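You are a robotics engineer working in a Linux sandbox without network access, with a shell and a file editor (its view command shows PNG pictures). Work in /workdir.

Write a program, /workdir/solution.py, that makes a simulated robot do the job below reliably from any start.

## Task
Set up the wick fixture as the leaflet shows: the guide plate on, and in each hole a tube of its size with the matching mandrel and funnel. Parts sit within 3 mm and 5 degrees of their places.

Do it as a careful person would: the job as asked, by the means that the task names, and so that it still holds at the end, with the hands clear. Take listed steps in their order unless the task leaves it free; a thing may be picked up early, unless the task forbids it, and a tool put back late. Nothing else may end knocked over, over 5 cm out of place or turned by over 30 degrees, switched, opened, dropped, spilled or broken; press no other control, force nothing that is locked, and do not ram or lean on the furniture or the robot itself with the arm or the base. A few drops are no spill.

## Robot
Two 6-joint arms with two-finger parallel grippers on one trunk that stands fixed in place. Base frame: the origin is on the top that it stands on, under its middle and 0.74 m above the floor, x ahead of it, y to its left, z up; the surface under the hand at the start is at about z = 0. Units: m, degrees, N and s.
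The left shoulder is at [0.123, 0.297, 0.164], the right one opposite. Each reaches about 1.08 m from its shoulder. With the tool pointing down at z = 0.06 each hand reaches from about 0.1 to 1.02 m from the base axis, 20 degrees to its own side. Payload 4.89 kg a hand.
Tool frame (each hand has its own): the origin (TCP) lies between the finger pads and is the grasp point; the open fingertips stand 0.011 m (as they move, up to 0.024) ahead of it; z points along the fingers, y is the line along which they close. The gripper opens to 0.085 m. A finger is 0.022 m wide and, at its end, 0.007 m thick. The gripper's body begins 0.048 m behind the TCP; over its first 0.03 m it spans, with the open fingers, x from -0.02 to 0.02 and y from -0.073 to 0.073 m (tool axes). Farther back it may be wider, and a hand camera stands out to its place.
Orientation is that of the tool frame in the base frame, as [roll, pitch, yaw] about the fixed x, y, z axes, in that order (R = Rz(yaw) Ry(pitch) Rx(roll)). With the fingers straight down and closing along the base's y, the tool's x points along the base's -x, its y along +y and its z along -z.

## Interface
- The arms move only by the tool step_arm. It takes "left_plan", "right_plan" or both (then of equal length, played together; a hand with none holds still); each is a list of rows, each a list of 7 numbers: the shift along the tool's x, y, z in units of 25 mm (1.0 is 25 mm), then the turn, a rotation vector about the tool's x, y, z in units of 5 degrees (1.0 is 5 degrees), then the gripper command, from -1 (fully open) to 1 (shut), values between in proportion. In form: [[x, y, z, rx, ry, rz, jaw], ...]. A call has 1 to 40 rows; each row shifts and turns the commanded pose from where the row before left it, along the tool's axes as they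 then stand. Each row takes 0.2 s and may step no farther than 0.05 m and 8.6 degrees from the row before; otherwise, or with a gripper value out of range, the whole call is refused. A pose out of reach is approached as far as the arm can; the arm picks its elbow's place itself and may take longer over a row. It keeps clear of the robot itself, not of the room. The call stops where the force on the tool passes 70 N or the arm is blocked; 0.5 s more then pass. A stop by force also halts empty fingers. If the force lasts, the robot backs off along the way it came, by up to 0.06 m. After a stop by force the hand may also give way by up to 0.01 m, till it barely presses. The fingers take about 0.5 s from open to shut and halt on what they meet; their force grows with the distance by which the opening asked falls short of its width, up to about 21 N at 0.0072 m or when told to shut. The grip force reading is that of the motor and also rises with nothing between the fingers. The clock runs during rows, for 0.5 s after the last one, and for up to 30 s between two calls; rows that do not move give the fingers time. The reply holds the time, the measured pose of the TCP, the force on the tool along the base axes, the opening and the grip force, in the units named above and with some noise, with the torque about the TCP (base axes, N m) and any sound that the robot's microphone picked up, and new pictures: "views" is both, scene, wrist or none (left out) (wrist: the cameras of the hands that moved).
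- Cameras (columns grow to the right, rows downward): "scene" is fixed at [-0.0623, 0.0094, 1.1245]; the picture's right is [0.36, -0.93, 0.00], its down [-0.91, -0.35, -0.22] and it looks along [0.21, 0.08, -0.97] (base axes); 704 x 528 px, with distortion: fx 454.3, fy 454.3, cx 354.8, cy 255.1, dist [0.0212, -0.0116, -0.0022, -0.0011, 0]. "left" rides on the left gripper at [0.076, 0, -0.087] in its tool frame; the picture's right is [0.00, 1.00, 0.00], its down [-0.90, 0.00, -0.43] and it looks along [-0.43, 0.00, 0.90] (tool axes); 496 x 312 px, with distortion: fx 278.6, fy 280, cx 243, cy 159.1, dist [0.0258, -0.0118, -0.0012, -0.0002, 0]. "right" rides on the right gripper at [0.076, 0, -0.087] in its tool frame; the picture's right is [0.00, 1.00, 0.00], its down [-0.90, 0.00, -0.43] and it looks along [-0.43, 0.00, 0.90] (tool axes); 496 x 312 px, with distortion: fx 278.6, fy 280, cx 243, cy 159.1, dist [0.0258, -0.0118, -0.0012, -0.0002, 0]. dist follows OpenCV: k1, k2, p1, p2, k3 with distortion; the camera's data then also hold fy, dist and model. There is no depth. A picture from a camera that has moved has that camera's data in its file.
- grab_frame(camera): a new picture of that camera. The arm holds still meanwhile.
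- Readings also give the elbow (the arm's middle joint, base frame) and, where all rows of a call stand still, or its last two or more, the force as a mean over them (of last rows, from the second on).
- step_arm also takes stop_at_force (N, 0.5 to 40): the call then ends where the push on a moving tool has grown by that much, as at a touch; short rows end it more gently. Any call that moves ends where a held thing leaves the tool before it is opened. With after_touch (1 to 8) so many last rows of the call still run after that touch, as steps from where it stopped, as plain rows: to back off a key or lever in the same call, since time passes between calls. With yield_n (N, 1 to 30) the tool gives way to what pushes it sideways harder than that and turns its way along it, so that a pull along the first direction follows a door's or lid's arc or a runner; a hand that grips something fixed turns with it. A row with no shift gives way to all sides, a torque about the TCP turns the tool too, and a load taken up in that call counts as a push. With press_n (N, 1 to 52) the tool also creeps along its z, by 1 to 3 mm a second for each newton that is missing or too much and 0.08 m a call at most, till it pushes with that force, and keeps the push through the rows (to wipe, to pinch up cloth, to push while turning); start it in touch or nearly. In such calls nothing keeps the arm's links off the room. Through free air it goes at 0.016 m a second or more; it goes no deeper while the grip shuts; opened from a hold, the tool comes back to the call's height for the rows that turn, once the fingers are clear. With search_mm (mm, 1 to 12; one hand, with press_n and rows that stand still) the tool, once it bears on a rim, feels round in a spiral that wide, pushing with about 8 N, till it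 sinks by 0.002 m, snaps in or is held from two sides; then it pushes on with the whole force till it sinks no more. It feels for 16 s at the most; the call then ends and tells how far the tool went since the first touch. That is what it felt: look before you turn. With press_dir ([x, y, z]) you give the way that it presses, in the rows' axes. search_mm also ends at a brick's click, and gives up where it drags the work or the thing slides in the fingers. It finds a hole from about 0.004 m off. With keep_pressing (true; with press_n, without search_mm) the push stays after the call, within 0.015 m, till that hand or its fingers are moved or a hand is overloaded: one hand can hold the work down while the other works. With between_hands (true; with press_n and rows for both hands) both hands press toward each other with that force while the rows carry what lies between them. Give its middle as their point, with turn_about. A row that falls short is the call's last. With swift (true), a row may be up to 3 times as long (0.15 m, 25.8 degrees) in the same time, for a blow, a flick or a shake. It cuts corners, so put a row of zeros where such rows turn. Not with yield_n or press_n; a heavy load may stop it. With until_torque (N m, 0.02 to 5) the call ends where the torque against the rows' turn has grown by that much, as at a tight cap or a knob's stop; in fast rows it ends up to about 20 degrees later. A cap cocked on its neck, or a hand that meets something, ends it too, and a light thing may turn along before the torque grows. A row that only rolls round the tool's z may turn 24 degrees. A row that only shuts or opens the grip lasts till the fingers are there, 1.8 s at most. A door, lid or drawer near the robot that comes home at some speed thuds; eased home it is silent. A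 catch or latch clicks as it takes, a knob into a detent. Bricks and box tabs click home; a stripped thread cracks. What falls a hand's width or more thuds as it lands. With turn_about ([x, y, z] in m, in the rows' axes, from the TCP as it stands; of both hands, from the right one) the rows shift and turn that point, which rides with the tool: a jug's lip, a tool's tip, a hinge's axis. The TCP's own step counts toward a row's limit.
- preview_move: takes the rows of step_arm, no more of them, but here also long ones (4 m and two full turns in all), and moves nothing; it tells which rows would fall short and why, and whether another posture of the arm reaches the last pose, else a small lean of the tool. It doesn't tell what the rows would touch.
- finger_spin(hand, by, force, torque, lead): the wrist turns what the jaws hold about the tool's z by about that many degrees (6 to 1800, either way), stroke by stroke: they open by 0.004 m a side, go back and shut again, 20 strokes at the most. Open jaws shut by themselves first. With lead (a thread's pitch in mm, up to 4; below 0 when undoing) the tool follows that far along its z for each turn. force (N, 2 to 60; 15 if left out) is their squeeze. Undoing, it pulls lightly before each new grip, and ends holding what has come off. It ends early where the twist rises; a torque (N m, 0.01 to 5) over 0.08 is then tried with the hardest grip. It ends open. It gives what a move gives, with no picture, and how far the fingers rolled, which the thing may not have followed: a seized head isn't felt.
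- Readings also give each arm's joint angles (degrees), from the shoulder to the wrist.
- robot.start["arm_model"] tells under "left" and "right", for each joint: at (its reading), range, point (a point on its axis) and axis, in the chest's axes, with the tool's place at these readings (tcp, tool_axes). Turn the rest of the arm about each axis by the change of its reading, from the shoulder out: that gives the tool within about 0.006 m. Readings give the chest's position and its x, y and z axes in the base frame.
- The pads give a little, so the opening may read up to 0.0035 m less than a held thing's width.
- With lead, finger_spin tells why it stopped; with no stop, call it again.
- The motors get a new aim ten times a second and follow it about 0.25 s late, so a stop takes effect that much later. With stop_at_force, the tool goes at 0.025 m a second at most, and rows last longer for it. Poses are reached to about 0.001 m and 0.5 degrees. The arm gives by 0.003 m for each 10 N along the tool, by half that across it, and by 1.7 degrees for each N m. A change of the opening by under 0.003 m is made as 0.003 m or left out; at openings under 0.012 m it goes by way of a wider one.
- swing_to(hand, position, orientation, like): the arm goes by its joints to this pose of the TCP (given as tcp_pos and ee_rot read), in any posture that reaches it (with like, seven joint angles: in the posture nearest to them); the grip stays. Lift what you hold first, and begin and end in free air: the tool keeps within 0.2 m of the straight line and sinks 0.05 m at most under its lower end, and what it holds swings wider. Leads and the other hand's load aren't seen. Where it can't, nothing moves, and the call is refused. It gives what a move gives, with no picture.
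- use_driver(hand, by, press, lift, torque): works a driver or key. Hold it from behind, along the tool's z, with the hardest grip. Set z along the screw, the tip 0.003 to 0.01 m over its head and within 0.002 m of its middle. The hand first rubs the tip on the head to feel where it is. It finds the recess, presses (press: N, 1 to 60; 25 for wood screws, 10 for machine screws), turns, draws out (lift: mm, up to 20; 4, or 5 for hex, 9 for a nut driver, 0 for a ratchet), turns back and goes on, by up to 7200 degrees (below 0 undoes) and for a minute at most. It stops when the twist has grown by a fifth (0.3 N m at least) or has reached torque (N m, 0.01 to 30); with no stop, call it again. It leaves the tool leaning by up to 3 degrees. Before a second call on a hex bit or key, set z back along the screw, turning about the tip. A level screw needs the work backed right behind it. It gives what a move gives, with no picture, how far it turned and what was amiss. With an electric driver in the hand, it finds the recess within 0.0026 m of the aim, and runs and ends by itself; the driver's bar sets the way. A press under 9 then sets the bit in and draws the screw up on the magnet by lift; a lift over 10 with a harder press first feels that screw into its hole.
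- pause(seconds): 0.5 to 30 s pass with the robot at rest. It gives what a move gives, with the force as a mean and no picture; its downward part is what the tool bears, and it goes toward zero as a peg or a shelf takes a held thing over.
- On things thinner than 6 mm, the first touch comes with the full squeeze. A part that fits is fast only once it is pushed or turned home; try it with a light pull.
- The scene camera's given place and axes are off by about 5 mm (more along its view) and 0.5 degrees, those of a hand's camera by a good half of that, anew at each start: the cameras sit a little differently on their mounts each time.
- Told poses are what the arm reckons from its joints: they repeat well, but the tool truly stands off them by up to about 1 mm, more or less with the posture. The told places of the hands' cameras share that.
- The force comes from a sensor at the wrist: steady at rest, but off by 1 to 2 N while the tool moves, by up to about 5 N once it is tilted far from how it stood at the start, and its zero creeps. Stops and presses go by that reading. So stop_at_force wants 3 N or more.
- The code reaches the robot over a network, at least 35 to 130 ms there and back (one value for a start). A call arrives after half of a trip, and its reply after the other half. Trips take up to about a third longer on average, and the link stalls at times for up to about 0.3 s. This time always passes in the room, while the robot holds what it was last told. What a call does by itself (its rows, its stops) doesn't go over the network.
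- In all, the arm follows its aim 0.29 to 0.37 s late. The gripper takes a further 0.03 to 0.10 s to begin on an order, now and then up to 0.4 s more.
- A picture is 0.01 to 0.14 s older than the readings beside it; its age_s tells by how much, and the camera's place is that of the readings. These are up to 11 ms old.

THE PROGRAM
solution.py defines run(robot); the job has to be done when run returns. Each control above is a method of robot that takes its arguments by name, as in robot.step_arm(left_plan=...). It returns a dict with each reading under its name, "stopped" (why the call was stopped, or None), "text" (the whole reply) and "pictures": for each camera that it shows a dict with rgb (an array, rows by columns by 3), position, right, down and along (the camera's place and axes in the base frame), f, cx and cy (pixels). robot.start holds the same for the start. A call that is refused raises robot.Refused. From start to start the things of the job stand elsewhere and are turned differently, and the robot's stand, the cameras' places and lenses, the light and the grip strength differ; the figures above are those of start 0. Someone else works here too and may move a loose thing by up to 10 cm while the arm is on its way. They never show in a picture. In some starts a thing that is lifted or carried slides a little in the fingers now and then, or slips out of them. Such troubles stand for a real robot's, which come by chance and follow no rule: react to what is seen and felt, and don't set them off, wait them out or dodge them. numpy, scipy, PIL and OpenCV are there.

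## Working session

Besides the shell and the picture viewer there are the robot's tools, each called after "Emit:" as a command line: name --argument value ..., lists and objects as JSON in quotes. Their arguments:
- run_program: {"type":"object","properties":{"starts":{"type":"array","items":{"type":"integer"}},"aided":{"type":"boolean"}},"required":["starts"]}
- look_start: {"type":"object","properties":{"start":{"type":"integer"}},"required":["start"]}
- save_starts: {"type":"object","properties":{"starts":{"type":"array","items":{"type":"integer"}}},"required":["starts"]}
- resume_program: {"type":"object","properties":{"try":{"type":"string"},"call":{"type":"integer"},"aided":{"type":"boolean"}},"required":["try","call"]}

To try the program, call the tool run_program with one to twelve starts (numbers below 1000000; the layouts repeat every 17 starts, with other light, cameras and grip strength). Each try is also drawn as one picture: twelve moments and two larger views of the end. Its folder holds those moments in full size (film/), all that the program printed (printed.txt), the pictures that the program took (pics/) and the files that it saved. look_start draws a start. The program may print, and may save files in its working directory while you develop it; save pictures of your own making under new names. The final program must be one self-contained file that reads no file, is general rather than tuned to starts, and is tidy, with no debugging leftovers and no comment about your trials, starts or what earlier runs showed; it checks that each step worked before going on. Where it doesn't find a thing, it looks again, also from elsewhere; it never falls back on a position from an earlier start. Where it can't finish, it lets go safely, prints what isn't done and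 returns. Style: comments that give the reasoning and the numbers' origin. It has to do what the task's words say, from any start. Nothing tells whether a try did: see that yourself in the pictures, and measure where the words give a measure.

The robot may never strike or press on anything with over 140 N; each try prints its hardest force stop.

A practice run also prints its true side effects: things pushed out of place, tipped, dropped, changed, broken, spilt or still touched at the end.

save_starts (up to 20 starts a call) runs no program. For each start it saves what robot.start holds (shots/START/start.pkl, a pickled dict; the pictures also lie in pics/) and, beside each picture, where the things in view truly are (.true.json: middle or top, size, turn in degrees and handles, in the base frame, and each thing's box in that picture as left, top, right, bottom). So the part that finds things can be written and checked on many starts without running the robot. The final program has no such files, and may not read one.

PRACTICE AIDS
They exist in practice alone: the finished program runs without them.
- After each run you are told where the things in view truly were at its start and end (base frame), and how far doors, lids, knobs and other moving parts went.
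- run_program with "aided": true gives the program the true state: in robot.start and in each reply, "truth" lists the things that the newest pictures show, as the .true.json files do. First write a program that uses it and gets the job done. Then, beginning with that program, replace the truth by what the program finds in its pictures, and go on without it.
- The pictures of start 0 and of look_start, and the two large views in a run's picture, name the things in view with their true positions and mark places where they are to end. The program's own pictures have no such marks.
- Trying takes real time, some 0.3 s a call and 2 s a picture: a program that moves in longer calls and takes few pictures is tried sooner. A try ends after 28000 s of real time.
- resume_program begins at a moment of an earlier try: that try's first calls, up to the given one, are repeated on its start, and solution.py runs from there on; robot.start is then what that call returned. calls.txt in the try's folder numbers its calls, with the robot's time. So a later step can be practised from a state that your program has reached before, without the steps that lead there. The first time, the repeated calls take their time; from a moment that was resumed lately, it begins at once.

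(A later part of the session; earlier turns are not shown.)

```bash
cd /workdir; ls; ls dev; cat dev/build.sh; wc -l dev/p*.py; cat dev/p1_model.py
```

```text
dev
pics
runs
shots
solution.py
start0
tmp
base.py
build.sh
devlog.py
draw.py
drops.py
ex1.py
ex2.py
ex3.py
ex4.py
ex5.py
ex6.py
ex7.py
ex8.py
feas.py
fitcol.py
fitcol2.py
geo.py
layouts.py
lg.py
mont.py
old_p6_job.py.txt
old_p6_v1.txt
old_p7_v1.txt
old_p7_v2.txt
old_p7_v3.txt
p1_model.py
p2_vision.py
p3_hand.py
p4_search.py
p5_place.py
p6_sight.py
p7_job.py
rec.py
rp.py
slips.py
sm.py
t1.py
t10.py
t11.py
t12.py
t13.py
t14.py
t15.py
t16.py
t17.py
t18.py
t19.py
t2.py
t20.py
t21.py
t21b.py
t22.py
t23.py
t24.py
t25.py
t3.py
t4.py
t5.py
t6.py
t7.py
t8.py
t9.py
#!/bin/bash
# build.sh dev ['{"max":3,"tube":0.3}'] | final
cd /workdir/dev
if [ "$1" = final ]; then cat p[0-9]_*.py | grep -v '#D$' > ../solution.py; else cat p[0-9]_*.py devlog.py | sed "s/^INJECT = None #INJ/INJECT = ${2:-None}/" | sed "s/^RESUME = None #RES/RESUME = ${3:-None}/" > ../solution.py; fi
python -m py_compile ../solution.py && wc -l ../solution.py; rm -rf ../__pycache__
  285 dev/p1_model.py
  339 dev/p2_vision.py
  192 dev/p3_hand.py
  187 dev/p4_search.py
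  311 dev/p5_place.py
  212 dev/p6_sight.py
  405 dev/p7_job.py
 1931 total
"""Set up the wick fixture in the leaflet's order: guide plate, tubes, mandrels, funnels.

Everything is found with the hand cameras: a survey from above gives rough places, and a
model of each thing's edges is then fitted to close pictures, on the table, in the hand and in
its seat.  Lengths are in metres, angles in degrees, frames are 4 x 4 matrices in the base frame.
"""
import copy
import itertools
from contextlib import contextmanager, suppress
from dataclasses import dataclass, field

import cv2
import numpy as np
from scipy import fft, ndimage
from scipy.spatial.transform import Rotation

MM = 1e-3
UP = np.array([0.0, 0.0, 1.0])


class Setback(Exception):
    """A step did not work; it may be tried again after a new look."""


class NoWay(Setback):
    """An arm cannot get to a pose, and has not moved."""


# ---------------------------------------------------------------------------------- frames

def frame(position=(0, 0, 0), yaw=0.0, pitch=0.0, roll=0.0):
    matrix = np.eye(4)
    matrix[:3, :3] = Rotation.from_euler("xyz", [roll, pitch, yaw], degrees=True).as_matrix()
    matrix[:3, 3] = position
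    return matrix


def nudge(step):
    """The frame of a small step: three shifts, then a rotation vector in degrees."""
    matrix = np.eye(4)
    matrix[:3, :3] = Rotation.from_rotvec(step[3:6], degrees=True).as_matrix()
    matrix[:3, 3] = step[:3]
    return matrix


def shifted(pose, shift):
    moved = pose.copy()
    moved[:3, 3] += shift
    return moved


def turned_about(pose, pivot, turn):
    """A pose turned about a point by a rotation vector in the base frame."""
    return nudge(np.r_[pivot, turn]) @ shifted(pose, -np.asarray(pivot))


def apply(pose, points):
    return np.asarray(points, float) @ pose[:3, :3].T + pose[:3, 3]


def unit(vectors):
    return vectors / np.maximum(np.linalg.norm(vectors, axis=-1, keepdims=True), 1e-12)


def heading(vector):
    return float(np.degrees(np.arctan2(vector[1], vector[0])))


def wrap(angle):
    return (angle + 180.0) % 360.0 - 180.0


def along_axis(origin, axis):
    """A frame at origin whose z is axis, reached from upright by the shortest turn."""
    axis = unit(np.asarray(axis, float))
    slope = np.degrees(np.arccos(np.clip(axis[2], -1, 1)))
    return frame(origin, heading(axis), slope) @ frame(yaw=-heading(axis))


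def lean(pose):
    """The angle between a frame's z and the vertical."""
    return float(np.degrees(np.arccos(np.clip(pose[2, 2], -1, 1))))


inverse = np.linalg.inv
FINGERS_DOWN = frame(pitch=180.0)


def tool(position, yaw, pitch=0.0):
    """A tool pose whose jaws close level.

    At yaw 0 the camera is on the robot's side and looks ahead.  A positive pitch raises the
    camera over the fingers, a negative one lowers it beside them.
    """
    return frame(position, yaw, pitch) @ FINGERS_DOWN


def tools(coordinates):
    """Tool poses for rows of x, y, z, yaw, pitch, roll."""
    poses = np.tile(np.eye(4), (len(coordinates), 1, 1))
    poses[:, :3, :3] = Rotation.from_euler("xyz", coordinates[:, :2:-1], degrees=True).as_matrix()
    poses[:, :3, 3] = coordinates[:, :3]
    return poses @ FINGERS_DOWN


def tool_angles(pose):
    """Yaw, pitch and roll of a tool pose, as tool() counts them."""
    return Rotation.from_matrix((pose @ FINGERS_DOWN)[:3, :3]).as_euler("xyz", degrees=True)[::-1]


# ------------------------------------------------------------------------------- the parts
# Sizes are the parts' own, triangulated from hand-camera pictures.  Bars have their x along
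# their length and their origin in the middle of the top face.

SEATS = (-0.0675, -0.0225, 0.0225, 0.0675)      # 45 mm pitch, in the block and in both racks
SEAT_IS_WIDE = (True, False, False, True)       # the leaflet's and the block's 12, 10, 10, 12 mm
POSTS = (-0.105, 0.105)
BLOCK_SIZE = (0.240, 0.060, 0.030)
PLATE_SIZE = (0.240, 0.036, 0.010)
RACK_SIZE = (0.180, 0.044, 0.040)
PLATE_TOP = 0.072                               # plate lying on the posts' shoulders
PIN_TOP = 0.086
RACK_FLOOR = 0.005
SHEET_WIDTH, SHEET_HEIGHT, SHEET_LEAN, STAND_DEPTH = 0.420, 0.297, 29.0, 0.195


# ---------------------------------------------------------------------- solids and clearance

@dataclass
class Solid:
    """A box whose upright edges are rounded by radius; with no length and width, a cylinder."""
    pose: np.ndarray
    half: tuple
    radius: float = 0.0


def bar_solid(pose, size):
    return Solid(pose @ frame((0, 0, -size[2] / 2)), tuple(np.array(size) / 2))


def cylinder(start, end, radius):
    start, end = np.asarray(start, float), np.asarray(end, float)
    return Solid(along_axis((start + end) / 2, end - start),
                 (0.0, 0.0, np.linalg.norm(end - start) / 2), radius)


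def gap_to_solids(centres, radii, solids):
    """For each pose (first axis), the least gap between its balls and the solids."""
    gap = np.ones(len(centres))
    for solid in solids:
        local = np.abs((centres - solid.pose[:3, 3]) @ solid.pose[:3, :3]) - solid.half
        side = np.hypot(np.maximum(local[..., 0], 0), np.maximum(local[..., 1], 0)) - solid.radius
        distance = np.hypot(np.maximum(side, 0), np.maximum(local[..., 2], 0))
        gap = np.minimum(gap, (distance - radii).min(axis=1))
    return gap


def gap_to_links(centres, radii, start, end, radius):
    """The same for one capsule that moves with the pose."""
    span = (end - start)[:, None]
    offset = centres - start[:, None]
    share = np.clip((offset * span).sum(-1) / (span * span).sum(-1), 0, 1)
    return (np.linalg.norm(offset - share[..., None] * span, axis=-1) - radii).min(axis=1) - radius


# The mast between the arms: foot, bracket and pole, as large as preview_move takes them.
MAST = [cylinder((0, 0, 0), (0, 0, 0.042), 0.051),
        cylinder((0, 0, 0), (0, 0, 0.090), 0.036),
        Solid(frame((-0.010, 0, 0.093)), (0.089, 0.036, 0.013)),
        cylinder((0.002, 0, 0.10), (-0.038, 0, 0.26), 0.017),
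        cylinder((-0.038, 0, 0.26), (-0.192, 0, 0.90), 0.045)]


PAD = 0.011     # half the width of a pad; its last 22 mm are what grips


def fingertip(opening):
    """How far the fingertips stand ahead of the TCP: 11 mm when open, 24 mm when shut."""
    return 0.024 - 0.013 * (max(opening - 0.010, 0.0) / 0.075) ** 2.3


def hand_balls(opening):
    """Rows of x, y, z, radius in the tool frame that fill the fingers, gripper and camera."""
    tip, half = fingertip(opening), opening / 2
    balls = []
    for side in (-1, 1):
        balls += [(x, side * (half + 0.004), tip - back, 0.0045)
                  for x in (-0.007, 0.0, 0.007) for back in (0.0045, 0.012)]
        balls += [(x, side * (half + 0.008), tip - 0.023, 0.008) for x in (-0.004, 0.004)]
        balls += [(0, side * (half + 0.011), tip - 0.038, 0.013),
                  (0, side * (half + 0.015), tip - 0.055, 0.017),
                  (0, side * (0.038 + 0.35 * half), -0.060, 0.023),
                  (0, side * 0.045, -0.082, 0.023)]
    balls += [(0, 0, -0.070, 0.025), (0, 0, -0.100, 0.042), (0.050, 0, -0.112, 0.018),
              (0.083, -0.006, -0.103, 0.018), (0.083, 0.006, -0.103, 0.018)]
    return np.array(balls)


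class Arm:
    """Where an arm's links are for given tool poses, elbow up as it stands at the start.

    The lengths are the distances between the joint axes in robot.start["arm_model"].
    """
    SHOULDER_HEIGHT, UPPER, FORE, WRIST, REACH_BACK = 0.164, 0.425, 0.392, 0.100, 0.242
    UPPER_ASIDE, FORE_ASIDE, TOOL_ASIDE = 0.138, 0.007, 0.134

    def __init__(self, base):
        self.base = np.array([base[0], base[1], 0.0])
        self.inward = np.sign(base[1])          # the two arms mirror each other

    def bearing(self, points):
        offset = np.atleast_2d(points)[:, :2] - self.base[:2]
        aside = np.clip(self.TOOL_ASIDE / np.linalg.norm(offset, axis=1), -1, 1)
        return np.arctan2(offset[:, 1], offset[:, 0]) + self.inward * np.arcsin(aside)

    def links(self, poses):
        """Capsules (start, end, radius) by name, and whether each pose is within the joints' range."""
        pointing = poses[:, :3, 2]
        wrist = poses[:, :3, 3] - self.REACH_BACK * pointing
        bearing = self.bearing(wrist)
        ahead = np.stack([np.cos(bearing), np.sin(bearing), 0 * bearing], axis=1)
        aside = self.inward * np.cross(ahead, UP)
        wrist_axis = self.inward * unit(np.cross(aside, pointing))
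        fore_end = wrist - self.WRIST * wrist_axis - self.TOOL_ASIDE * aside
        shoulder = self.base + self.SHOULDER_HEIGHT * UP + 0 * ahead
        out, up = ((fore_end - shoulder) * ahead).sum(1), (fore_end - shoulder)[:, 2]
        bend = np.arccos(np.clip((out ** 2 + up ** 2 - self.UPPER ** 2 - self.FORE ** 2)
                                 / (2 * self.UPPER * self.FORE), -1, 1))
        raise_ = np.arctan2(out, up) - np.arctan2(self.FORE * np.sin(bend),
                                                  self.UPPER + self.FORE * np.cos(bend))
        elbow = shoulder + self.UPPER * (np.sin(raise_)[:, None] * ahead + np.cos(raise_)[:, None] * UP)
        # Limits: a few degrees inside the joints' ranges, and away from the straight elbow
        # and the straight wrist, where small tool moves need large joint moves.
        roll_cosine = -(poses[:, :3, 0] * wrist_axis).sum(1)
        within = ((np.linalg.norm((wrist - self.base)[:, :2], axis=1) > self.TOOL_ASIDE + 0.02)
                  & (bend > np.radians(15)) & (bend < np.radians(161))
                  & (raise_ > np.radians(-90)) & (np.abs(bearing) < np.radians(150))
                  & (np.abs((aside * pointing).sum(1)) < 0.91)
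                  & (roll_cosine > np.cos(np.radians(170))))
        return {"base": (self.base + 0 * ahead, self.base + 0.183 * UP + 0 * ahead, 0.075),
                "shoulder": (shoulder, shoulder + 0.158 * aside, 0.062),
                "upper": (shoulder + self.UPPER_ASIDE * aside, elbow + self.UPPER_ASIDE * aside, 0.055),
                "elbow": (elbow, elbow + 0.147 * aside, 0.060),
                "fore": (elbow + self.FORE_ASIDE * aside, fore_end + self.FORE_ASIDE * aside, 0.045),
                "wrist 1": (fore_end - 0.013 * aside, fore_end + 0.127 * aside, 0.048),
                "wrist 2": (wrist - 0.110 * wrist_axis, wrist + 0.010 * wrist_axis, 0.043),
                "wrist 3": (wrist - 0.020 * pointing, wrist + 0.130 * pointing, 0.043)}, within

    def solids(self, pose, opening, margin=0.035):
        """The arm as an obstacle for the other one."""
        links, _ = self.links(pose[None])
        solids = []
        for start, end, radius in links.values():
            cap = radius * unit(end[0] - start[0])
            solids.append(cylinder(start[0] - cap, end[0] + cap, radius + margin))
        return solids + [Solid(pose @ frame((0.035, 0, -0.050)), (0.070, 0.035 + opening / 2, 0.075))]

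    def gaps(self, poses, opening, room, robot, load=None):
        """For each pose, the gap to the room and the gap to the robot itself.

        load holds the balls of a held thing in the tool frame.  Out of reach counts as no gap.
        """
        links, within = self.links(poses)

        def balls_of(names):
            counts = [12 if name in ("upper", "fore") else 5 for name in names]
            centres = [np.linspace(links[name][0], links[name][1], count, axis=1)
                       for name, count in zip(names, counts)]
            return np.concatenate(centres, axis=1), np.repeat([links[name][2] for name in names], counts)

        carried = hand_balls(opening) if load is None else np.vstack([hand_balls(opening), load])
        centres = carried[:, :3] @ poses[:, :3, :3].transpose(0, 2, 1) + poses[:, None, :3, 3]
        wrist_centres, wrist_radii = balls_of(["wrist 1", "wrist 2", "wrist 3"])
        end = np.concatenate([centres, wrist_centres], axis=1), np.r_[carried[:, 3], wrist_radii]
        arm_centres, arm_radii = balls_of(["shoulder", "upper", "elbow", "fore"])
        whole = np.concatenate([end[0], arm_centres], axis=1), np.r_[end[1], arm_radii]
        # The fingertips may go down to the table; the rest of the hand has to stay off it.
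        above_table = (end[0][..., 2] - end[1] + np.where(end[1] < 0.01, 0.012, 0)).min(axis=1)
        room_gap = np.minimum(gap_to_solids(*whole, room), above_table)
        # The radii of these three include the margin that the robot keeps from itself.
        robot_gap = np.min([gap_to_links(*end, *links["base"][:2], 0.090),
                            gap_to_links(*end, *links["shoulder"][:2], 0.068),
                            gap_to_links(*end, *links["upper"][:2], 0.086),
                            gap_to_solids(*whole, robot)], axis=0)
        return room_gap, np.where(within, robot_gap, -1.0)
```

```bash
cd /workdir; cat dev/p2_vision.py
```

```text
# -------------------------------------------------------------------------- edge models

def line_edges(start, end, count):
    start, end = np.asarray(start, float), np.asarray(end, float)
    shares = (np.arange(count)[:, None] + 0.5) / count
    return np.hstack([start + shares * (end - start), np.tile(unit(end - start), (count, 1))])


def circle_edges(centre, radius, count):
    angle = np.arange(count) * 2 * np.pi / count
    radial = np.stack([np.cos(angle), np.sin(angle), 0 * angle], axis=1)
    return np.hstack([centre + radius * radial, np.cross(UP, radial)])


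@dataclass
class Bar:
    """A flat bar with holes (place along it, diameter).  Edges are rows of point and tangent."""
    size: tuple
    holes: tuple = ()

    def top_edges(self):
        length, width = self.size[0] / 2, self.size[1] / 2
        edges = [line_edges((-length, side * width, 0), (length, side * width, 0), 40) for side in (-1, 1)]
        edges += [line_edges((side * length, -width, 0), (side * length, width, 0), 14) for side in (-1, 1)]
        return np.vstack(edges + [circle_edges((place, 0, 0), bore / 2, 16) for place, bore in self.holes])

    def edges(self, eye):
        """What an eye at this place in the bar's frame sees: the top, and the foot of near sides."""
        top = self.top_edges()
        outward = np.isclose(np.abs(top[:, :2]), np.array(self.size[:2]) / 2) * np.sign(top[:, :2])
        near = (outward * (eye[:2] - top[:, :2])).sum(1) > 0
        return np.vstack([top, top[near] - (0, 0, self.size[2], 0, 0, 0)])


@dataclass
class Turned:
    """A round part standing on its origin: a profile of (height, radius), and such circles inside it."""
    profile: tuple
    inside: tuple = ()          # the first is its mouth
    shown_from: float = 0.0     # below this height it is inside a hole

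    @property
    def length(self):
        return self.profile[-1][0]

    @property
    def radius(self):
        return max(radius for _, radius in self.profile)

    def radius_at(self, height):
        return np.interp(height, *np.transpose(self.profile), left=0, right=0)

    def sunk(self, depth):
        return Turned(self.profile, self.inside, depth)

    def edges(self, eye):
        # At its very outline a glossy part mirrors what is behind it, so it looks a little thinner.
        profile = [(height, radius - 0.35 * MM) for height, radius in self.profile]
        edges = [circle_edges((0, 0, height), radius, 32) for height, radius in (profile[0], profile[-1])]
        distance, bearing = np.hypot(eye[0], eye[1]), np.arctan2(eye[1], eye[0])
        for (low, low_radius), (high, high_radius) in zip(profile, profile[1:]):
            # The outline of a cone is where its surface normal is square to the line of sight.
            cosine = (low_radius + (high_radius - low_radius) / (high - low) * (eye[2] - low)) / max(distance, MM)
            if abs(cosine) < 1:
                for angle in bearing + np.arccos(cosine) * np.array([-1, 1]):
                    radial = np.array([np.cos(angle), np.sin(angle), 0])
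                    edges.append(line_edges(low * UP + low_radius * radial, high * UP + high_radius * radial,
                                            int(np.clip((high - low) / (1.5 * MM), 1, 45))))
            if low_radius == high_radius and low > 0:
                edges.append(circle_edges((0, 0, low), low_radius, 24))
        edges = np.vstack(edges)
        # Drop what the part itself hides, by stepping from each point toward the eye.
        sight = edges[:, None, :3] + unit(eye - edges[:, :3])[:, None] * np.geomspace(0.5, 40, 14)[:, None] * MM
        hidden = (np.hypot(sight[..., 0], sight[..., 1]) < self.radius_at(sight[..., 2]) - 0.45 * MM).any(axis=1)
        edges = [edges[~hidden & (edges[:, 2] >= self.shown_from)]]
        for height, radius in self.inside if eye[2] > self.length else ():
            circle = circle_edges((0, 0, height), radius, 24)
            at_mouth = circle[:, :2] + (eye[:2] - circle[:, :2]) * (self.length - height) / (eye[2] - height)
            edges.append(circle[np.linalg.norm(at_mouth, axis=1) < self.inside[0][1] + 0.1 * MM])
        return np.vstack(edges)


@dataclass
class Ends:
    """The ends of a rod (0 is the pointed one, 1 the blunt one), as far as its point could reach."""
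    rod: Turned
    which: tuple = (0, 1)

    def edges(self, eye):
        edges = self.rod.edges(eye)
        from_ends = np.abs(edges[:, 2:3] - np.multiply(self.which, self.rod.length))
        return edges[from_ends.min(axis=1) <= self.rod.profile[1][0]]


BLOCK = Bar(BLOCK_SIZE, tuple((seat, 0.0129 if wide else 0.0109) for seat, wide in zip(SEATS, SEAT_IS_WIDE)))
PLATE = Bar(PLATE_SIZE, BLOCK.holes + tuple((post, 0.0087) for post in POSTS))
RACK = Bar(RACK_SIZE)
# By kind and by whether it is the wide one.
SHAPES = {
    ("tube", True): Turned(((0, 0.003), (0.013, 0.006), (0.110, 0.006)), ((0.110, 0.005),)),
    ("tube", False): Turned(((0, 0.003), (0.012, 0.005), (0.110, 0.005)), ((0.110, 0.004),)),
    ("mandrel", True): Turned(((0, 0.0013), (0.006, 0.0043), (0.125, 0.0043))),
    ("mandrel", False): Turned(((0, 0.0013), (0.006, 0.0033), (0.125, 0.0033))),
    ("funnel", True): Turned(((0, 0.010), (0.0125, 0.010), (0.022, 0.014), (0.032, 0.014)),
                             ((0.032, 0.0127), (0.0235, 0.0127), (0.0135, 0.0055))),
    ("funnel", False): Turned(((0, 0.009), (0.0130, 0.009), (0.022, 0.014), (0.032, 0.014)),
                              ((0.032, 0.0127), (0.0235, 0.0127), (0.0135, 0.0045))),
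}


# ----------------------------------------------------------------------------- pictures

def camera_frame(picture):
    axes = np.column_stack([picture["right"], picture["down"], picture["along"]])
    matrix = frame(picture["position"])
    matrix[:3, :3] = Rotation.from_matrix(axes).as_matrix()
    return matrix


def edge_field(image, blur):
    """Edges as complex numbers: twice their direction, and a size that levels off toward 1.

    Doubling the angle makes dark-to-light and light-to-dark alike, which the metal parts need:
    they mirror the room and may be either.  Logarithms make shade and full light alike.
    """
    level = cv2.GaussianBlur(np.log(image + 12), (0, 0), blur)
    slope = (cv2.Sobel(level, cv2.CV_32F, 1, 0) + 1j * cv2.Sobel(level, cv2.CV_32F, 0, 1)) * blur / 8
    return ((slope ** 2).sum(-1) / ((np.abs(slope) ** 2).sum(-1) + 0.07 ** 2)).astype(np.complex64)


@dataclass
class Mount:
    """Where a camera sits on its tool as told, and the step from there to where it really is."""
    told: np.ndarray
    fix: np.ndarray = field(default_factory=lambda: np.eye(4))


class View:
    """A hand-camera picture with its lens and place, and what of it the robot itself hides."""

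    def __init__(self, picture, mount, opening):
        self.image = picture["rgb"].astype(np.float32)
        self.focal = np.array([picture["f"], picture.get("fy", picture["f"])])
        self.centre = np.array([picture["cx"], picture["cy"]])
        self.distortion = np.array(picture.get("dist", np.zeros(5)), float)
        self.told, self.mount = camera_frame(picture), mount
        self.tool = self.told @ inverse(mount.told)
        self.nearest = np.full(self.image.shape[:2], np.inf, np.float32)
        self.hide_hand(self.tool, opening)
        self.fingers, self.nearest = self.nearest, np.full_like(self.nearest, np.inf)
        self.opening = opening
        self._fields = {}

    @property
    def camera(self):
        return self.told @ self.mount.fix

    def pixels(self, points):
        """Pixels of points in the camera's frame."""
        depth = np.maximum(points[..., 2], 0.01)
        # Far outside the picture the lens polynomial would fold back into it.
        x, y = np.clip(points[..., 0] / depth, -1.2, 1.2), np.clip(points[..., 1] / depth, -1.2, 1.2)
        k1, k2, p1, p2, k3 = self.distortion
        square = x * x + y * y
        radial = 1 + square * (k1 + square * (k2 + square * k3))
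        return np.stack([x * radial + 2 * p1 * x * y + p2 * (square + 2 * x * x),
                         y * radial + 2 * p2 * x * y + p1 * (square + 2 * y * y)], axis=-1) * self.focal + self.centre

    def hide_balls(self, centres, radii):
        centres = apply(inverse(self.camera), centres)
        ring = circle_edges((0, 0, 0), 1.0, 16)[:, :3]
        for centre, radius in zip(centres, radii):
            if centre[2] > radius + 0.01:
                self._hide(apply(along_axis(centre, centre), 1.05 * radius * ring), centre[2])

    def hide_hand(self, pose, opening):
        balls = hand_balls(opening)
        self.hide_balls(apply(pose, balls[:, :3]), balls[:, 3] + MM)

    def hide_solids(self, solids):
        for solid in solids:
            corners = np.array(list(itertools.product((-1, 1), repeat=3))) * solid.half
            rim = corners[:, None] + circle_edges((0, 0, 0), solid.radius, 8)[None, :, :3]
            points = apply(inverse(self.camera) @ solid.pose, rim.reshape(-1, 3))
            # Points along its chords stand in for corners that lie behind the camera.
            points = np.linspace(points, points[::-1], 9).reshape(-1, 3)
            points = points[points[:, 2] > 0.02]
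            if len(points) > 2:
                self._hide(points, points[:, 2].min())

    def _hide(self, points, depth):
        patch = np.zeros(self.nearest.shape, np.uint8)
        cv2.fillConvexPoly(patch, cv2.convexHull(np.round(self.pixels(points)).astype(np.int32)), 1)
        np.minimum(self.nearest, depth, out=self.nearest, where=patch > 0)

    def shows(self, points):
        """Pixels of points in the camera's frame, their array index, and which are in plain view."""
        pixels = self.pixels(points)
        rows, columns = self.nearest.shape
        inside = ((pixels >= 3) & (pixels <= (columns - 4, rows - 4))).all(-1) & (points[..., 2] > 0.02)
        index = np.round(pixels * inside[..., None]).astype(np.int32)
        index = index[..., 1], index[..., 0]
        depth = points[..., 2] - 3 * MM
        # The camera looks along the gap between the pads, so the fingers hide nothing in it.
        in_gap = np.abs(apply(self.mount.told @ self.mount.fix, points)[..., 1]) < self.opening / 2 + 1.5 * MM
        return pixels, index, inside & (self.nearest[index] > depth) & (in_gap | (self.fingers[index] > depth))

    def trace(self, poses, edges):
        """Like shows(), with unit normals, for edges at one or many poses in the camera's frame."""
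        turn = np.swapaxes(poses[..., :3, :3], -1, -2)
        points = edges[:, :3] @ turn + poses[..., None, :3, 3]
        pixels, index, shown = self.shows(points)
        tangents = unit(self.pixels(points + 0.1 * MM * edges[:, 3:] @ turn) - pixels)
        return pixels, index, shown, tangents[..., ::-1] * (1, -1)

    def field(self, blur):
        if blur not in self._fields:
            self._fields[blur] = edge_field(self.image, blur)
        return self._fields[blur]

    def find_edges(self, pixels, normals, reach):
        """For each pixel, the offset along its normal to the best edge near it, and its contrast (0 to 1)."""
        offsets = np.arange(-np.ceil(reach) - 1.5, np.ceil(reach) + 1.6, 0.5)
        line = pixels[:, None] + offsets[:, None] * normals[:, None]
        across = normals[:, None, ::-1] * (1, -1)
        profile = np.mean([cv2.remap(self.image, (line + side * across).astype(np.float32), None, cv2.INTER_CUBIC,
                                     borderMode=cv2.BORDER_REPLICATE) for side in (-0.8, 0, 0.8)], axis=0)
        slope = np.linalg.norm(profile[:, 3:] - profile[:, :-3], axis=-1)
        level = (profile[:, 3:] + profile[:, :-3]).mean(-1)[:, 1:-1] / 2
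        offsets = offsets[2:-2][:-1] + 0.25
        before, here, after = slope[:, :-2], slope[:, 1:-1], slope[:, 2:]
        contrast = here / (here + 0.12 * level + 5) * ((here >= before) & (here > after))
        best = np.argmax(contrast * np.exp(-0.5 * (offsets / reach) ** 2), axis=1)
        pick = np.arange(len(pixels)), best
        bend = np.minimum((before + after - 2 * here)[pick], -1e-6)
        return offsets[best] + np.clip(0.25 * (before - after)[pick] / bend, -0.25, 0.25), contrast[pick]


# ------------------------------------------------------------------ fitting models to pictures

def best_match(views, shape, poses, blur=1.5, stay=0.0):
    """Of many poses near one another, the one whose edges the pictures bear out best, and its score.

    stay is the score that a pose loses by lying 10 mm or more from the middle one.
    """
    poses = np.asarray(poses)
    total, count, in_sight = np.zeros((3, len(poses)))
    for view in views:
        in_camera = inverse(view.camera) @ poses
        edges = shape.edges(inverse(in_camera[len(poses) // 2])[:3, 3])
        _, index, shown, normals = view.trace(in_camera, edges)
        total += (shown * (view.field(blur)[index] * (normals[..., 0] - 1j * normals[..., 1]) ** 2).real).sum(1)
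        count, in_sight = count + shown.sum(1), np.maximum(in_sight, shown.mean(1))
    # A pose must not gain by being mostly out of sight.
    scores = total / np.maximum(count, 1) * np.minimum(in_sight / 0.7, 1)
    moved = (poses - poses[len(poses) // 2])[:, :3] @ np.column_stack([edges[::10, :3], np.ones(len(edges[::10]))]).T
    best = np.argmax(scores - stay * np.minimum(np.linalg.norm(moved, axis=1).mean(1) / 0.010, 1))
    return poses[best], float(scores[best])


def around(pose, pivot=None, **spans):
    """A grid of poses about one; spans are (half range, step) for x, y, z, yaw, pitch in pivot's frame."""
    pivot = pose if pivot is None else pivot
    axes = [np.arange(-round(span / step), round(span / step) + 1) * step
            for span, step in (spans.get(name, (0, 1)) for name in ("x", "y", "z", "yaw", "pitch", "roll"))]
    return pivot @ tools(np.array(list(itertools.product(*axes)))) @ FINGERS_DOWN @ inverse(pivot) @ pose


def align(views, shape, in_camera, spread, reaches):
    """Adjust numbers till the shape's edges lie on the pictures' edges.

    in_camera(numbers, view) gives the shape's pose in that camera; spread is how far each number
    may be from zero.  Returns the numbers and the share of shown edge that was found within a pixel.
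    """
    spread = np.asarray(spread, float)
    scaled = np.zeros(len(spread))
    for reach in reaches:
        found = []
        for view in views:
            pose = in_camera(scaled * spread, view)
            edges = shape.edges(inverse(pose)[:3, 3])
            pixels, _, shown, normals = view.trace(pose, edges)
            if shown.any():
                offsets, contrast = view.find_edges(pixels[shown], normals[shown], reach)
                found.append((view, edges[shown, :3], pixels[shown] + offsets[:, None] * normals[shown],
                              normals[shown], contrast))
        if sum(len(match[1]) for match in found) < 20:
            return scaled * spread, 0.0

        def misfit(numbers):
            return np.concatenate([((view.pixels(apply(in_camera(numbers * spread, view), points)) - target)
                                    * normals).sum(1) for view, points, target, normals, _ in found])

        contrast = np.concatenate([match[4] for match in found])
        error = misfit(scaled)
        slopes = np.stack([(misfit(scaled + 0.01 * one) - error) / 0.01 for one in np.eye(len(spread))], axis=1)
        step = np.zeros(len(spread))
        for _ in range(8):
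            # Edges count by their contrast, and fade out where they disagree with the rest.
            weight = contrast ** 2 / (1 + ((error + slopes @ step) / (0.5 * reach)) ** 2) ** 2
            step = -np.linalg.solve(slopes.T * weight @ slopes + np.eye(len(spread)),
                                    slopes.T * weight @ error + scaled)
        scaled += step
    return scaled * spread, float(np.mean((np.abs(misfit(scaled)) < 1.0) & (contrast > 0.4)))


def fit(views, shape, pose, spread, pivot=None, reaches=(3, 2, 1.5, 1.5)):
    """Refine a pose; spread is in mm and degrees along pivot's axes."""
    pivot = pose if pivot is None else pivot
    rest = inverse(pivot) @ pose

    def in_camera(step, view):
        return inverse(view.camera) @ pivot @ nudge(step) @ rest

    step, support = align(views, shape, in_camera, np.multiply(spread, [MM] * 3 + [1] * 3), reaches)
    return pivot @ nudge(step) @ rest, support


def settle(views, shape, grid, spread, pivot=None):
    """The best of a grid of poses, refined, with a score sharp enough to choose between such results."""
    pose, _ = best_match(views, shape, grid, stay=0.03)
    pose, _ = fit(views, shape, pose, spread, pivot)
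    return best_match(views, shape, [pose], blur=1.0)


def calibrate(views, block):
    """Find from pictures of the block how one camera really sits, and where that arm finds the block."""
    mount = views[0].mount

    def in_camera(numbers, view):
        return inverse(view.told @ mount.fix @ nudge(numbers[6:])) @ block @ nudge(numbers[:6])

    # The block lies flat at a known height; the camera is told to 3 mm and 0.3 degrees.
    spread = [10 * MM, 10 * MM, 0.1 * MM, 0.02, 0.02, 3.0] + [3 * MM] * 3 + [0.4] * 3
    numbers, support = align(views, BLOCK, in_camera, spread, (9, 7, 5, 3, 2, 1.5, 1.5))
    mount.fix = mount.fix @ nudge(numbers[6:])
    return block @ nudge(numbers[:6]), support
```

```bash
cd /workdir; cat dev/p3_hand.py dev/p4_search.py
```

```text
# ------------------------------------------------------------------------------ moving a hand

ROOM_MARGIN = 0.012     # on the way; the places of things are known to a few millimetres
ROBOT_MARGIN = 0.005    # the model of the robot's own limits is good to about 4 mm
FULLY_OPEN = 0.085
STRIDE = 0.045          # a row may step 0.05 m


def between(start, end, stride, turn):
    """Even steps from one row of x, y, z, yaw, pitch, roll to another, without the first."""
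    count = max(np.linalg.norm((end - start)[:3]) / stride, np.linalg.norm((end - start)[3:]) / turn, 1)
    return np.linspace(start, end, int(np.ceil(count)) + 1)[1:]


class Hand:
    """One arm with its gripper and camera."""

    def __init__(self, robot, side):
        self.robot, self.side = robot, side
        self.arm = Arm(robot.start["arm_model"][side]["point"][0])
        self._read(robot.start)
        self.aim = self.pose.copy()     # the commanded pose, from which the next rows count
        self.mount = Mount(inverse(self.pose) @ camera_frame(robot.start["pictures"][side]))
        self.asked_opening = FULLY_OPEN
        self.block = None               # where this arm finds the fixture; each arm errs in its own way

    def _read(self, reply):
        roll, pitch, yaw = reply[self.side + "_ee_rot"]
        self.pose = frame(reply[self.side + "_tcp_pos"], yaw, pitch, roll)
        self.opening = reply[self.side + "_gripper_width"]
        self.force = np.array(reply[self.side + "_wrist_force"])

    def _rows(self, poses):
        steps = inverse(np.concatenate([self.aim[None], poses[:-1]])) @ poses
        turns = Rotation.from_matrix(steps[:, :3, :3]).as_rotvec(degrees=True)
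        jaw = np.full((len(poses), 1), 1 - 2 * self.asked_opening / FULLY_OPEN)
        return np.hstack([steps[:, :3, 3] / 0.025, turns / 5, jaw]).tolist()

    def _play(self, poses, **options):
        reply = self.robot.step_arm(**{self.side + "_plan": self._rows(poses)}, **options)
        self._read(reply)
        self.aim = poses[-1].copy()
        return reply

    def coordinates(self, pose):
        """x, y, z, yaw, pitch, roll, with the yaw counted the way the last joint can turn."""
        yaw, pitch, roll = tool_angles(pose)
        bearing = np.degrees(self.arm.bearing(apply(pose, (0, 0, -Arm.REACH_BACK)))[0])
        return np.array([*pose[:3, 3], bearing + wrap(yaw - bearing), pitch, roll])

    def _way(self, corners, stride):
        rows, last = [], self.coordinates(self.aim)
        for corner in corners:
            # The arm lags 0.3 s, so a still row keeps it from cutting the corner and lets it settle.
            rows += [*between(last, corner, stride, 8.0), corner]
            last = corner
        return tools(np.array(rows))

    def can_follow(self, corners):
        poses = self._way(corners, STRIDE)
        poses = poses[::-int(np.ceil(len(poses) / 40))][::-1]
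        return "fall short" not in self.robot.preview_move(**{self.side + "_plan": self._rows(poses)})["text"]

    def follow(self, corners, stride=STRIDE):
        """Go through free air from corner to corner (rows of coordinates), stride metres a row."""
        poses = self._way(corners, stride)
        for first in range(0, len(poses), 40):
            self._arrive(poses[first:first + 40])
        if np.linalg.norm((poses[-1] - self.pose)[:3, 3]) > 1.5 * MM:
            self._arrive(poses[[-1, -1]])

    def _arrive(self, poses):
        reply = self._play(poses)
        error = inverse(self.aim) @ self.pose
        off, turn = np.linalg.norm(error[:3, 3]), Rotation.from_matrix(error[:3, :3]).as_rotvec(degrees=True)
        if reply["stopped"] or off > 15 * MM or np.linalg.norm(turn) > 3:
            self.aim = self.pose.copy()
            raise Setback(reply["stopped"] or f"the {self.side} arm was held up on its way")
        # Each move lands about 0.3 mm and 0.3 degrees off, at random, so a running mean tells where
        # the command really is.  A larger miss is real: rows count in axes that are known no better.
        self.aim = self.aim @ nudge(np.r_[error[:3, 3] * (1.0 if off > 1.5 * MM else 0.3), 0.3 * turn])

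    def line_to(self, pose, stride=0.03):
        start, end = self.coordinates(self.aim), self.coordinates(pose)
        end[3] = start[3] + wrap(end[3] - start[3])
        self.follow([end], stride)

    def feel(self, shift, force, stride=4 * MM):
        """Shift slowly till the push grows by force; tells whether the whole way was free."""
        start = self.aim
        count = int(np.clip(np.ceil(np.linalg.norm(shift) / stride), 1, 40))
        poses = np.array([shifted(start, np.multiply(shift, row / count)) for row in range(1, count + 1)])
        if not self._play(poses, stop_at_force=force)["stopped"]:
            return True
        way = unit(np.asarray(shift, float))
        self.aim = shifted(start, way * (way @ (self.pose - start)[:3, 3]))
        return False

    def search(self, force, width):
        """Press straight down and feel round in a spiral till what is held sinks."""
        self._play(np.array([self.aim] * 2), press_n=force, search_mm=width / MM, press_dir=(-self.aim[2, :3]).tolist())
        self.aim = self.pose.copy()

    def rock(self, upright, pivot, force):
        """Press straight down and rock about a point, out from upright and back, till what is held sinks.

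        The turns of the spiral are 0.6 degrees apart, which is the play of a tube at the block,
        and those on the way back lie between them.
        """
        start = shifted(upright, pivot - apply(upright @ inverse(self.pose), pivot))
        slopes = 0.25 * np.sqrt(np.arange(112))
        tilts = slopes * np.exp(2j * np.pi * slopes / 0.6)
        poses = np.array([turned_about(start, pivot, (tilt.real, tilt.imag, 0)) for tilt in np.r_[tilts, -tilts[::-1]]])
        for first in range(0, len(poses), 8):
            reply = self._play(poses[first:first + 8], press_n=force, press_dir=(-self.aim[2, :3]).tolist())
            if reply["stopped"] or (self.aim - self.pose)[2, 3] > 3 * MM:
                break
        dbg("  rocked", first + 8, self.force)  #D
        self.aim = self.pose.copy() if reply["stopped"] else shifted(self.aim, (self.pose - self.aim)[2, 3] * UP)

    def wipe(self, shift, force):
        """Shift sideways while pressing straight down."""
        poses = np.array([shifted(self.aim, shift * share) for share in np.linspace(0, 1, 12)])
        self._play(poses, press_n=force, press_dir=(-self.aim[2, :3]).tolist())
        self.aim = self.pose.copy()

    def grip(self, opening):
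        self.asked_opening = opening
        self._play(self.aim[None])

    @property
    def holding(self):
        """Fingers that were told to shut stay open by at least the thinnest part's 6.6 mm."""
        return self.asked_opening == 0 and self.opening > 0.004

    def look(self):
        return View(self.robot.grab_frame(camera=self.side)["pictures"][self.side], self.mount, self.opening)


def route(start, goal, gaps, caution):
    """Corners of a clear way between two rows of coordinates, or None.

    gaps(poses) gives the gaps to the room and to the robot.  Near its ends a way may be as tight
    as they are; with more caution (0 to 1) it gets away from the robot sooner and farther.
    Plain ways are tried first; then trees are grown from both ends till they meet.
    """
    ends = np.array([start, goal])
    end_gaps = np.array(gaps(tools(ends)))
    margins = np.array([[ROOM_MARGIN], [ROBOT_MARGIN + 0.05 * caution]])
    widening = np.array([0.1, 0.1 + 0.4 * caution])[:, None, None]
    scale = np.array([1, 1, 1, 0.0015, 0.003, 0.003])       # metres that a degree counts for

    def clear(first, second):
        rows = between(first, second, 0.010, 3.0)
        from_ends = np.linalg.norm((rows[:, None] - ends) * scale, axis=-1)
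        needed = np.minimum(margins, (end_gaps[:, None] - 2 * MM + widening * from_ends).min(-1))
        return bool((np.array(gaps(tools(rows))) > needed).all())

    def straighten(corners):
        way, here = [], 0
        while here < len(corners) - 1:
            here = next(there for there in range(len(corners) - 1, here, -1)
                        if there == here + 1 or clear(corners[here], corners[there]))
            way.append(corners[here])
        return way

    if clear(start, goal):
        return [goal]
    for height in max(start[2], goal[2]) + np.array([0.001, 0.03, 0.06, 0.10, 0.15, 0.22]):
        corners = [start, np.r_[start[:2], height, start[3:]], np.r_[goal[:2], height, goal[3:]], goal]
        if all(clear(*leg) for leg in zip(corners, corners[1:])):
            return straighten(corners)

    chance = np.random.default_rng(0)
    low = ends.min(0) - (0.12, 0.12, 0.03, 30, 0, 0)
    high = ends.max(0) + (0.20, 0.12, 0.20, 30, 0, 0)
    trees = [[start]], [[goal]]
    for attempt in range(500):
        own, other = trees[attempt % 2], trees[1 - attempt % 2]
        sample = chance.uniform(low, high)
        branch = min(own, key=lambda way: np.linalg.norm((way[-1] - sample) * scale))
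        step = sample - branch[-1]
        corner = branch[-1] + step * min(1.0, chance.uniform(0.03, 0.2) / np.linalg.norm(step * scale))
        if clear(branch[-1], corner):
            own.append(branch + [corner])
            meeting = min(other, key=lambda way: np.linalg.norm((way[-1] - corner) * scale))
            if clear(corner, meeting[-1]):
                corners = own[-1] + meeting[::-1]
                return straighten(corners[::-1] if attempt % 2 else corners)
    return None


# ------------------------------------------------------------------- searching the whole table

CELL = 3 * MM           # two pixels of a survey picture
CORNER = np.array([-0.20, -0.76])
CELLS = (540, 360)      # rows along y, columns along x: all that the arms can reach ahead


def from_above(views, height, measure):
    """Map measure(image) onto a level plane: its mean over the views that see each cell, and which are seen."""
    rows, columns = np.indices(CELLS)
    plane = np.stack([CORNER[0] + CELL * columns, CORNER[1] + CELL * rows, np.full(CELLS, height)], axis=-1)
    total, count = 0, np.zeros(CELLS, np.float32)
    for view in views:
        pixels, _, shown = view.shows(apply(inverse(view.camera), plane))
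        # Blur first, so that a close picture's fine detail is not sampled at random.
        blur = 0.4 * CELL * view.focal[0] / max(view.camera[2, 3] - height, 0.05)
        flat = cv2.remap(cv2.GaussianBlur(view.image, (0, 0), blur), pixels.astype(np.float32), None,
                         cv2.INTER_LINEAR, borderMode=cv2.BORDER_REPLICATE)
        total, count = total + shown * measure(flat), count + shown
    return total / np.maximum(count, 1), (count > 0).astype(np.float32)


def peaks(scores, count, apart):
    """Indices of the highest local maxima, at least apart metres from each other."""
    scores, found = scores.copy(), []
    rows, columns = np.indices(CELLS)
    for _ in range(count):
        row, column = np.unravel_index(scores.argmax(), CELLS)
        found.append((row, column))
        scores[np.hypot(rows - row, columns - column) < apart / CELL] = -np.inf
    return found


def cell_place(cell):
    return CORNER + CELL * np.array(cell[::-1])


def edge_map(views, height):
    return from_above(views, height, lambda flat: edge_field(flat, 1.0))


def bar_candidates(edge_maps, edges, height, count):
    """The places on a map of edges where an outline fits best."""
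    found, seen = map(fft.fft2, edge_maps)
    best, best_yaw = np.full(CELLS, -1.0), np.zeros(CELLS)
    for yaw in range(0, 180, 2):
        points, tangents = (apply(frame(yaw=yaw), part) for part in np.hsplit(edges, 2))
        cells = tuple(np.round(-points[:, 1::-1] / CELL).astype(int).T)
        template, where = np.zeros(CELLS, np.complex64), np.zeros(CELLS, np.float32)
        np.add.at(template, cells, -(tangents[:, 0] - 1j * tangents[:, 1]) ** 2)
        np.add.at(where, cells, 1)
        # Up to a quarter of the outline may be hidden without loss.
        scores = (fft.ifft2(found * fft.fft2(template)).real
                  / np.maximum(fft.ifft2(seen * fft.fft2(where)).real, 0.75 * len(edges)))
        best_yaw[scores > best] = yaw
        best = np.maximum(best, scores)
    return [frame((*cell_place(cell), height), best_yaw[cell]) for cell in peaks(best, count, 0.025)]


def find_bars(views, shape, count):
    """Poses and scores of a bar lying on the table, best first, each at a place of its own."""
    matches = [best_match(views, shape, around(pose, x=(0.006, 0.002), y=(0.004, 0.002), yaw=(2, 1)))
               for pose in bar_candidates(edge_map(views, shape.size[2]), shape.top_edges(), shape.size[2], count)]
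    found = []
    for pose, score in sorted(matches, key=lambda match: -match[1]):
        if all((np.abs(inverse(other) @ pose)[:2, 3] > shape.size[:2]).any() for other, _ in found):
            found.append((pose, score))
    return found


def lying(shape, place, yaw, slope=None):
    """The pose of a round part on its side, its middle over place and its top toward yaw.

    slope is how far that top is raised; left out, it rests on the table alone, which tips a funnel.
    """
    if slope is None:
        slope = 10 if shape.profile[-1][1] > shape.profile[1][1] else 0
    rise, run = np.sin(np.radians(slope)), np.cos(np.radians(slope))
    height = max(radius * run + (shape.length / 2 - along) * rise for along, radius in shape.profile)
    return frame((*place[:2], height), yaw, 90 - slope) @ frame((0, 0, -shape.length / 2))


def level_at(shape, pose):
    """The level frame at the middle of a fallen part, with x toward its top."""
    return frame(apply(pose, shape.length / 2 * UP), heading(pose[:2, 2]))


def find_fallen_rods(views, earlier, shape):
    """Rough poses of a rod that lies or leans where the earlier pictures show none, best first."""
    outline = Bar((shape.length, 2 * shape.radius, 0)).top_edges()
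    matches = []
    for height in shape.radius + np.array([0, 0.018, RACK_SIZE[2], PLATE_TOP]):
        (now, seen), (before, seen_before) = edge_map(views, height), edge_map(earlier, height)
        for level in bar_candidates(((now - before) * seen_before, seen), outline, height, 16):
            pose = level @ frame(pitch=90) @ frame((0, 0, -shape.length / 2))
            pose, score = best_match(views, shape, around(pose, level, y=(0.004, 0.001), yaw=(3, 1.5)))
            matches.append((pose, score - max(best_match(earlier, shape, [pose])[1], 0)))
    found = []
    for pose, score in sorted(matches, key=lambda match: -match[1]):
        if score > 0.15 and all(np.linalg.norm((level_at(shape, pose) - level_at(shape, other))[:2, 3]) > 0.04 for other in found):
            found.append(pose)
            dbg("   fallen", level_at(shape, pose), score)  #D
    return found


def fit_fallen_rod(views, shape, pose, flat):
    """A fallen rod's pose and score.  Its sides fit either way round, so its ends alone tell which is the point."""
    def refined(pose):
        return fit(views, shape, pose, (3, 2, 0.1, 0.05, 0.2, 2) if flat else (3, 2, 2, 0.05, 2, 2), level_at(shape, pose))[0]

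    free = {} if flat else dict(z=(0.006, 0.002), pitch=(4.5, 1.5))
    pose, _ = best_match(views, shape, around(pose, level_at(shape, pose), y=(0.003, 0.001), yaw=(3, 1), **free))
    pose, ends, ways = refined(pose), Ends(shape), []
    for way in (pose, pose @ frame(shape.length * UP, roll=180)):
        way = refined(best_match(views, shape, around(way, z=(0.030, 0.002)))[0])
        ways.append(refined(best_match(views, ends, around(way, z=(0.008, 0.0005)), blur=1.0)[0]))
    dbg("   ends", flat, [round(best_match(views, ends, [way], blur=0.7)[1], 2) for way in ways], [round(best_match(views, shape, [way], blur=1.0)[1], 2) for way in ways])  #D
    # For the choice, each end is found on its own in each picture: a pixel's error in length would blur it.
    pose = max(ways, key=lambda way: sum(best_match([view], Ends(shape, (end,)), around(way, z=(0.003, 0.0005)), blur=0.7)[1]
                                         for view in views for end in (0, 1)))
    return best_match(views, shape, [pose], blur=1.0)


def match_fallen_rod(views, shape, guess, bars):
    """The pose and score of a rod within a few centimetres of a guess: on the table, on a bar, or leaning."""
    level = level_at(shape, guess)
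    cores = [Solid(bar.pose, tuple(np.subtract(bar.half, 2 * MM))) for bar in bars]

    def best_of(rests, count, flat):
        rough = [best_match(views, shape, around(rest, level, x=(0.024, 0.008), y=(0.012, 0.002), yaw=(12, 2)), blur=2.0)
                 for rest in rests]
        fits = [fit_fallen_rod(views, shape, pose, flat) for pose, _ in sorted(rough, key=lambda match: -match[1])[:count]]
        # With more freedom any outline fits a little better, so a leaning pose has to fit clearly better.
        return [(pose, score + 0.05 * flat) for pose, score in fits
                if gap_to_solids(apply(pose, np.linspace(0, shape.length, 12)[:, None] * UP)[None], MM, cores)[0] > 0]

    floors = [0] + [bar.pose[2, 3] + bar.half[2] for bar in bars
                    if (np.abs(inverse(bar.pose) @ level)[:2, 3] < np.add(bar.half[:2], 0.015)).all()]
    rests = [lying(shape, level[:3, 3], heading(level[:2, 0]), slope) for slope in range(-50, 51, 5)]
    matches = best_of([shifted(rests[10], floor * UP) for floor in floors], 3, True) + best_of(rests, 3, False)
    if not matches:
        return guess, 0.0
    pose, _ = max(matches, key=lambda match: match[1])
    # Any long edge passes for a rod's side, so its ends count as much.
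    return pose, (best_match(views, Ends(shape), [pose], blur=0.7)[1] + best_match(views, shape, [pose], blur=1.0)[1]) / 2


def tint(image, red):
    """How red, or else how blue, each pixel is; copper and grey give about 0."""
    reds, greens, blues = np.moveaxis(image, -1, 0)
    excess = reds - 2.2 * greens + 0.4 * blues if red else blues - 0.9 * greens - 0.9 * reds
    return np.clip(4 * excess / (reds + greens + blues + 40), 0, 1)


def spot_map(views, height, red, size):
    """Spots of a colour at a height, less their surroundings, so that a large coloured thing gives none."""
    colour, _ = from_above(views, height, lambda flat: tint(flat, red))
    return ndimage.gaussian_filter(colour, size / CELL) - 2 * ndimage.gaussian_filter(colour, 4 * size / CELL)


def funnel_candidates(views, wide, count):
    """Places and strengths of spots like a funnel: the wide ones are red, the narrow ones blue."""
    spots = spot_map(views, 0.018, wide, 0.008)
    return [(cell_place(cell), spots[cell]) for cell in peaks(spots, count, 0.025)]


# The funnels printed on the leaflet: height up the sheet, and places across it (mm) of red and blue ones.
PRINTED = ((67, (-93, -159), (-115, -137)), (101, (57, -7), (35, 14)), (128, (117,), (158,)))


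def find_leaflet(views):
    """The frame at the middle of the leaflet's foot, with x to its back, and the share of its spots seen."""
    marks = []
    for height, *places in PRINTED:
        for red, across in zip((True, False), places):
            points = apply(frame(pitch=SHEET_LEAN), [(0, place * MM, height * MM) for place in across])
            spots = np.clip(spot_map(views, points[0, 2] + 2 * MM, red, 0.005), 0, None)
            marks += [(point, np.tanh(spots / 0.05)) for point in points]
    best = np.eye(4), 0.0
    for yaw in np.arange(-45, 45.1, 1.0):
        scores = np.mean([np.roll(spots, np.round(-apply(frame(yaw=yaw), point)[1::-1] / CELL).astype(int), (0, 1))
                          for point, spots in marks], axis=0)
        if scores.max() > best[1]:
            best = frame((*cell_place(np.unravel_index(scores.argmax(), CELLS)), 0), yaw), float(scores.max())
    return best
```

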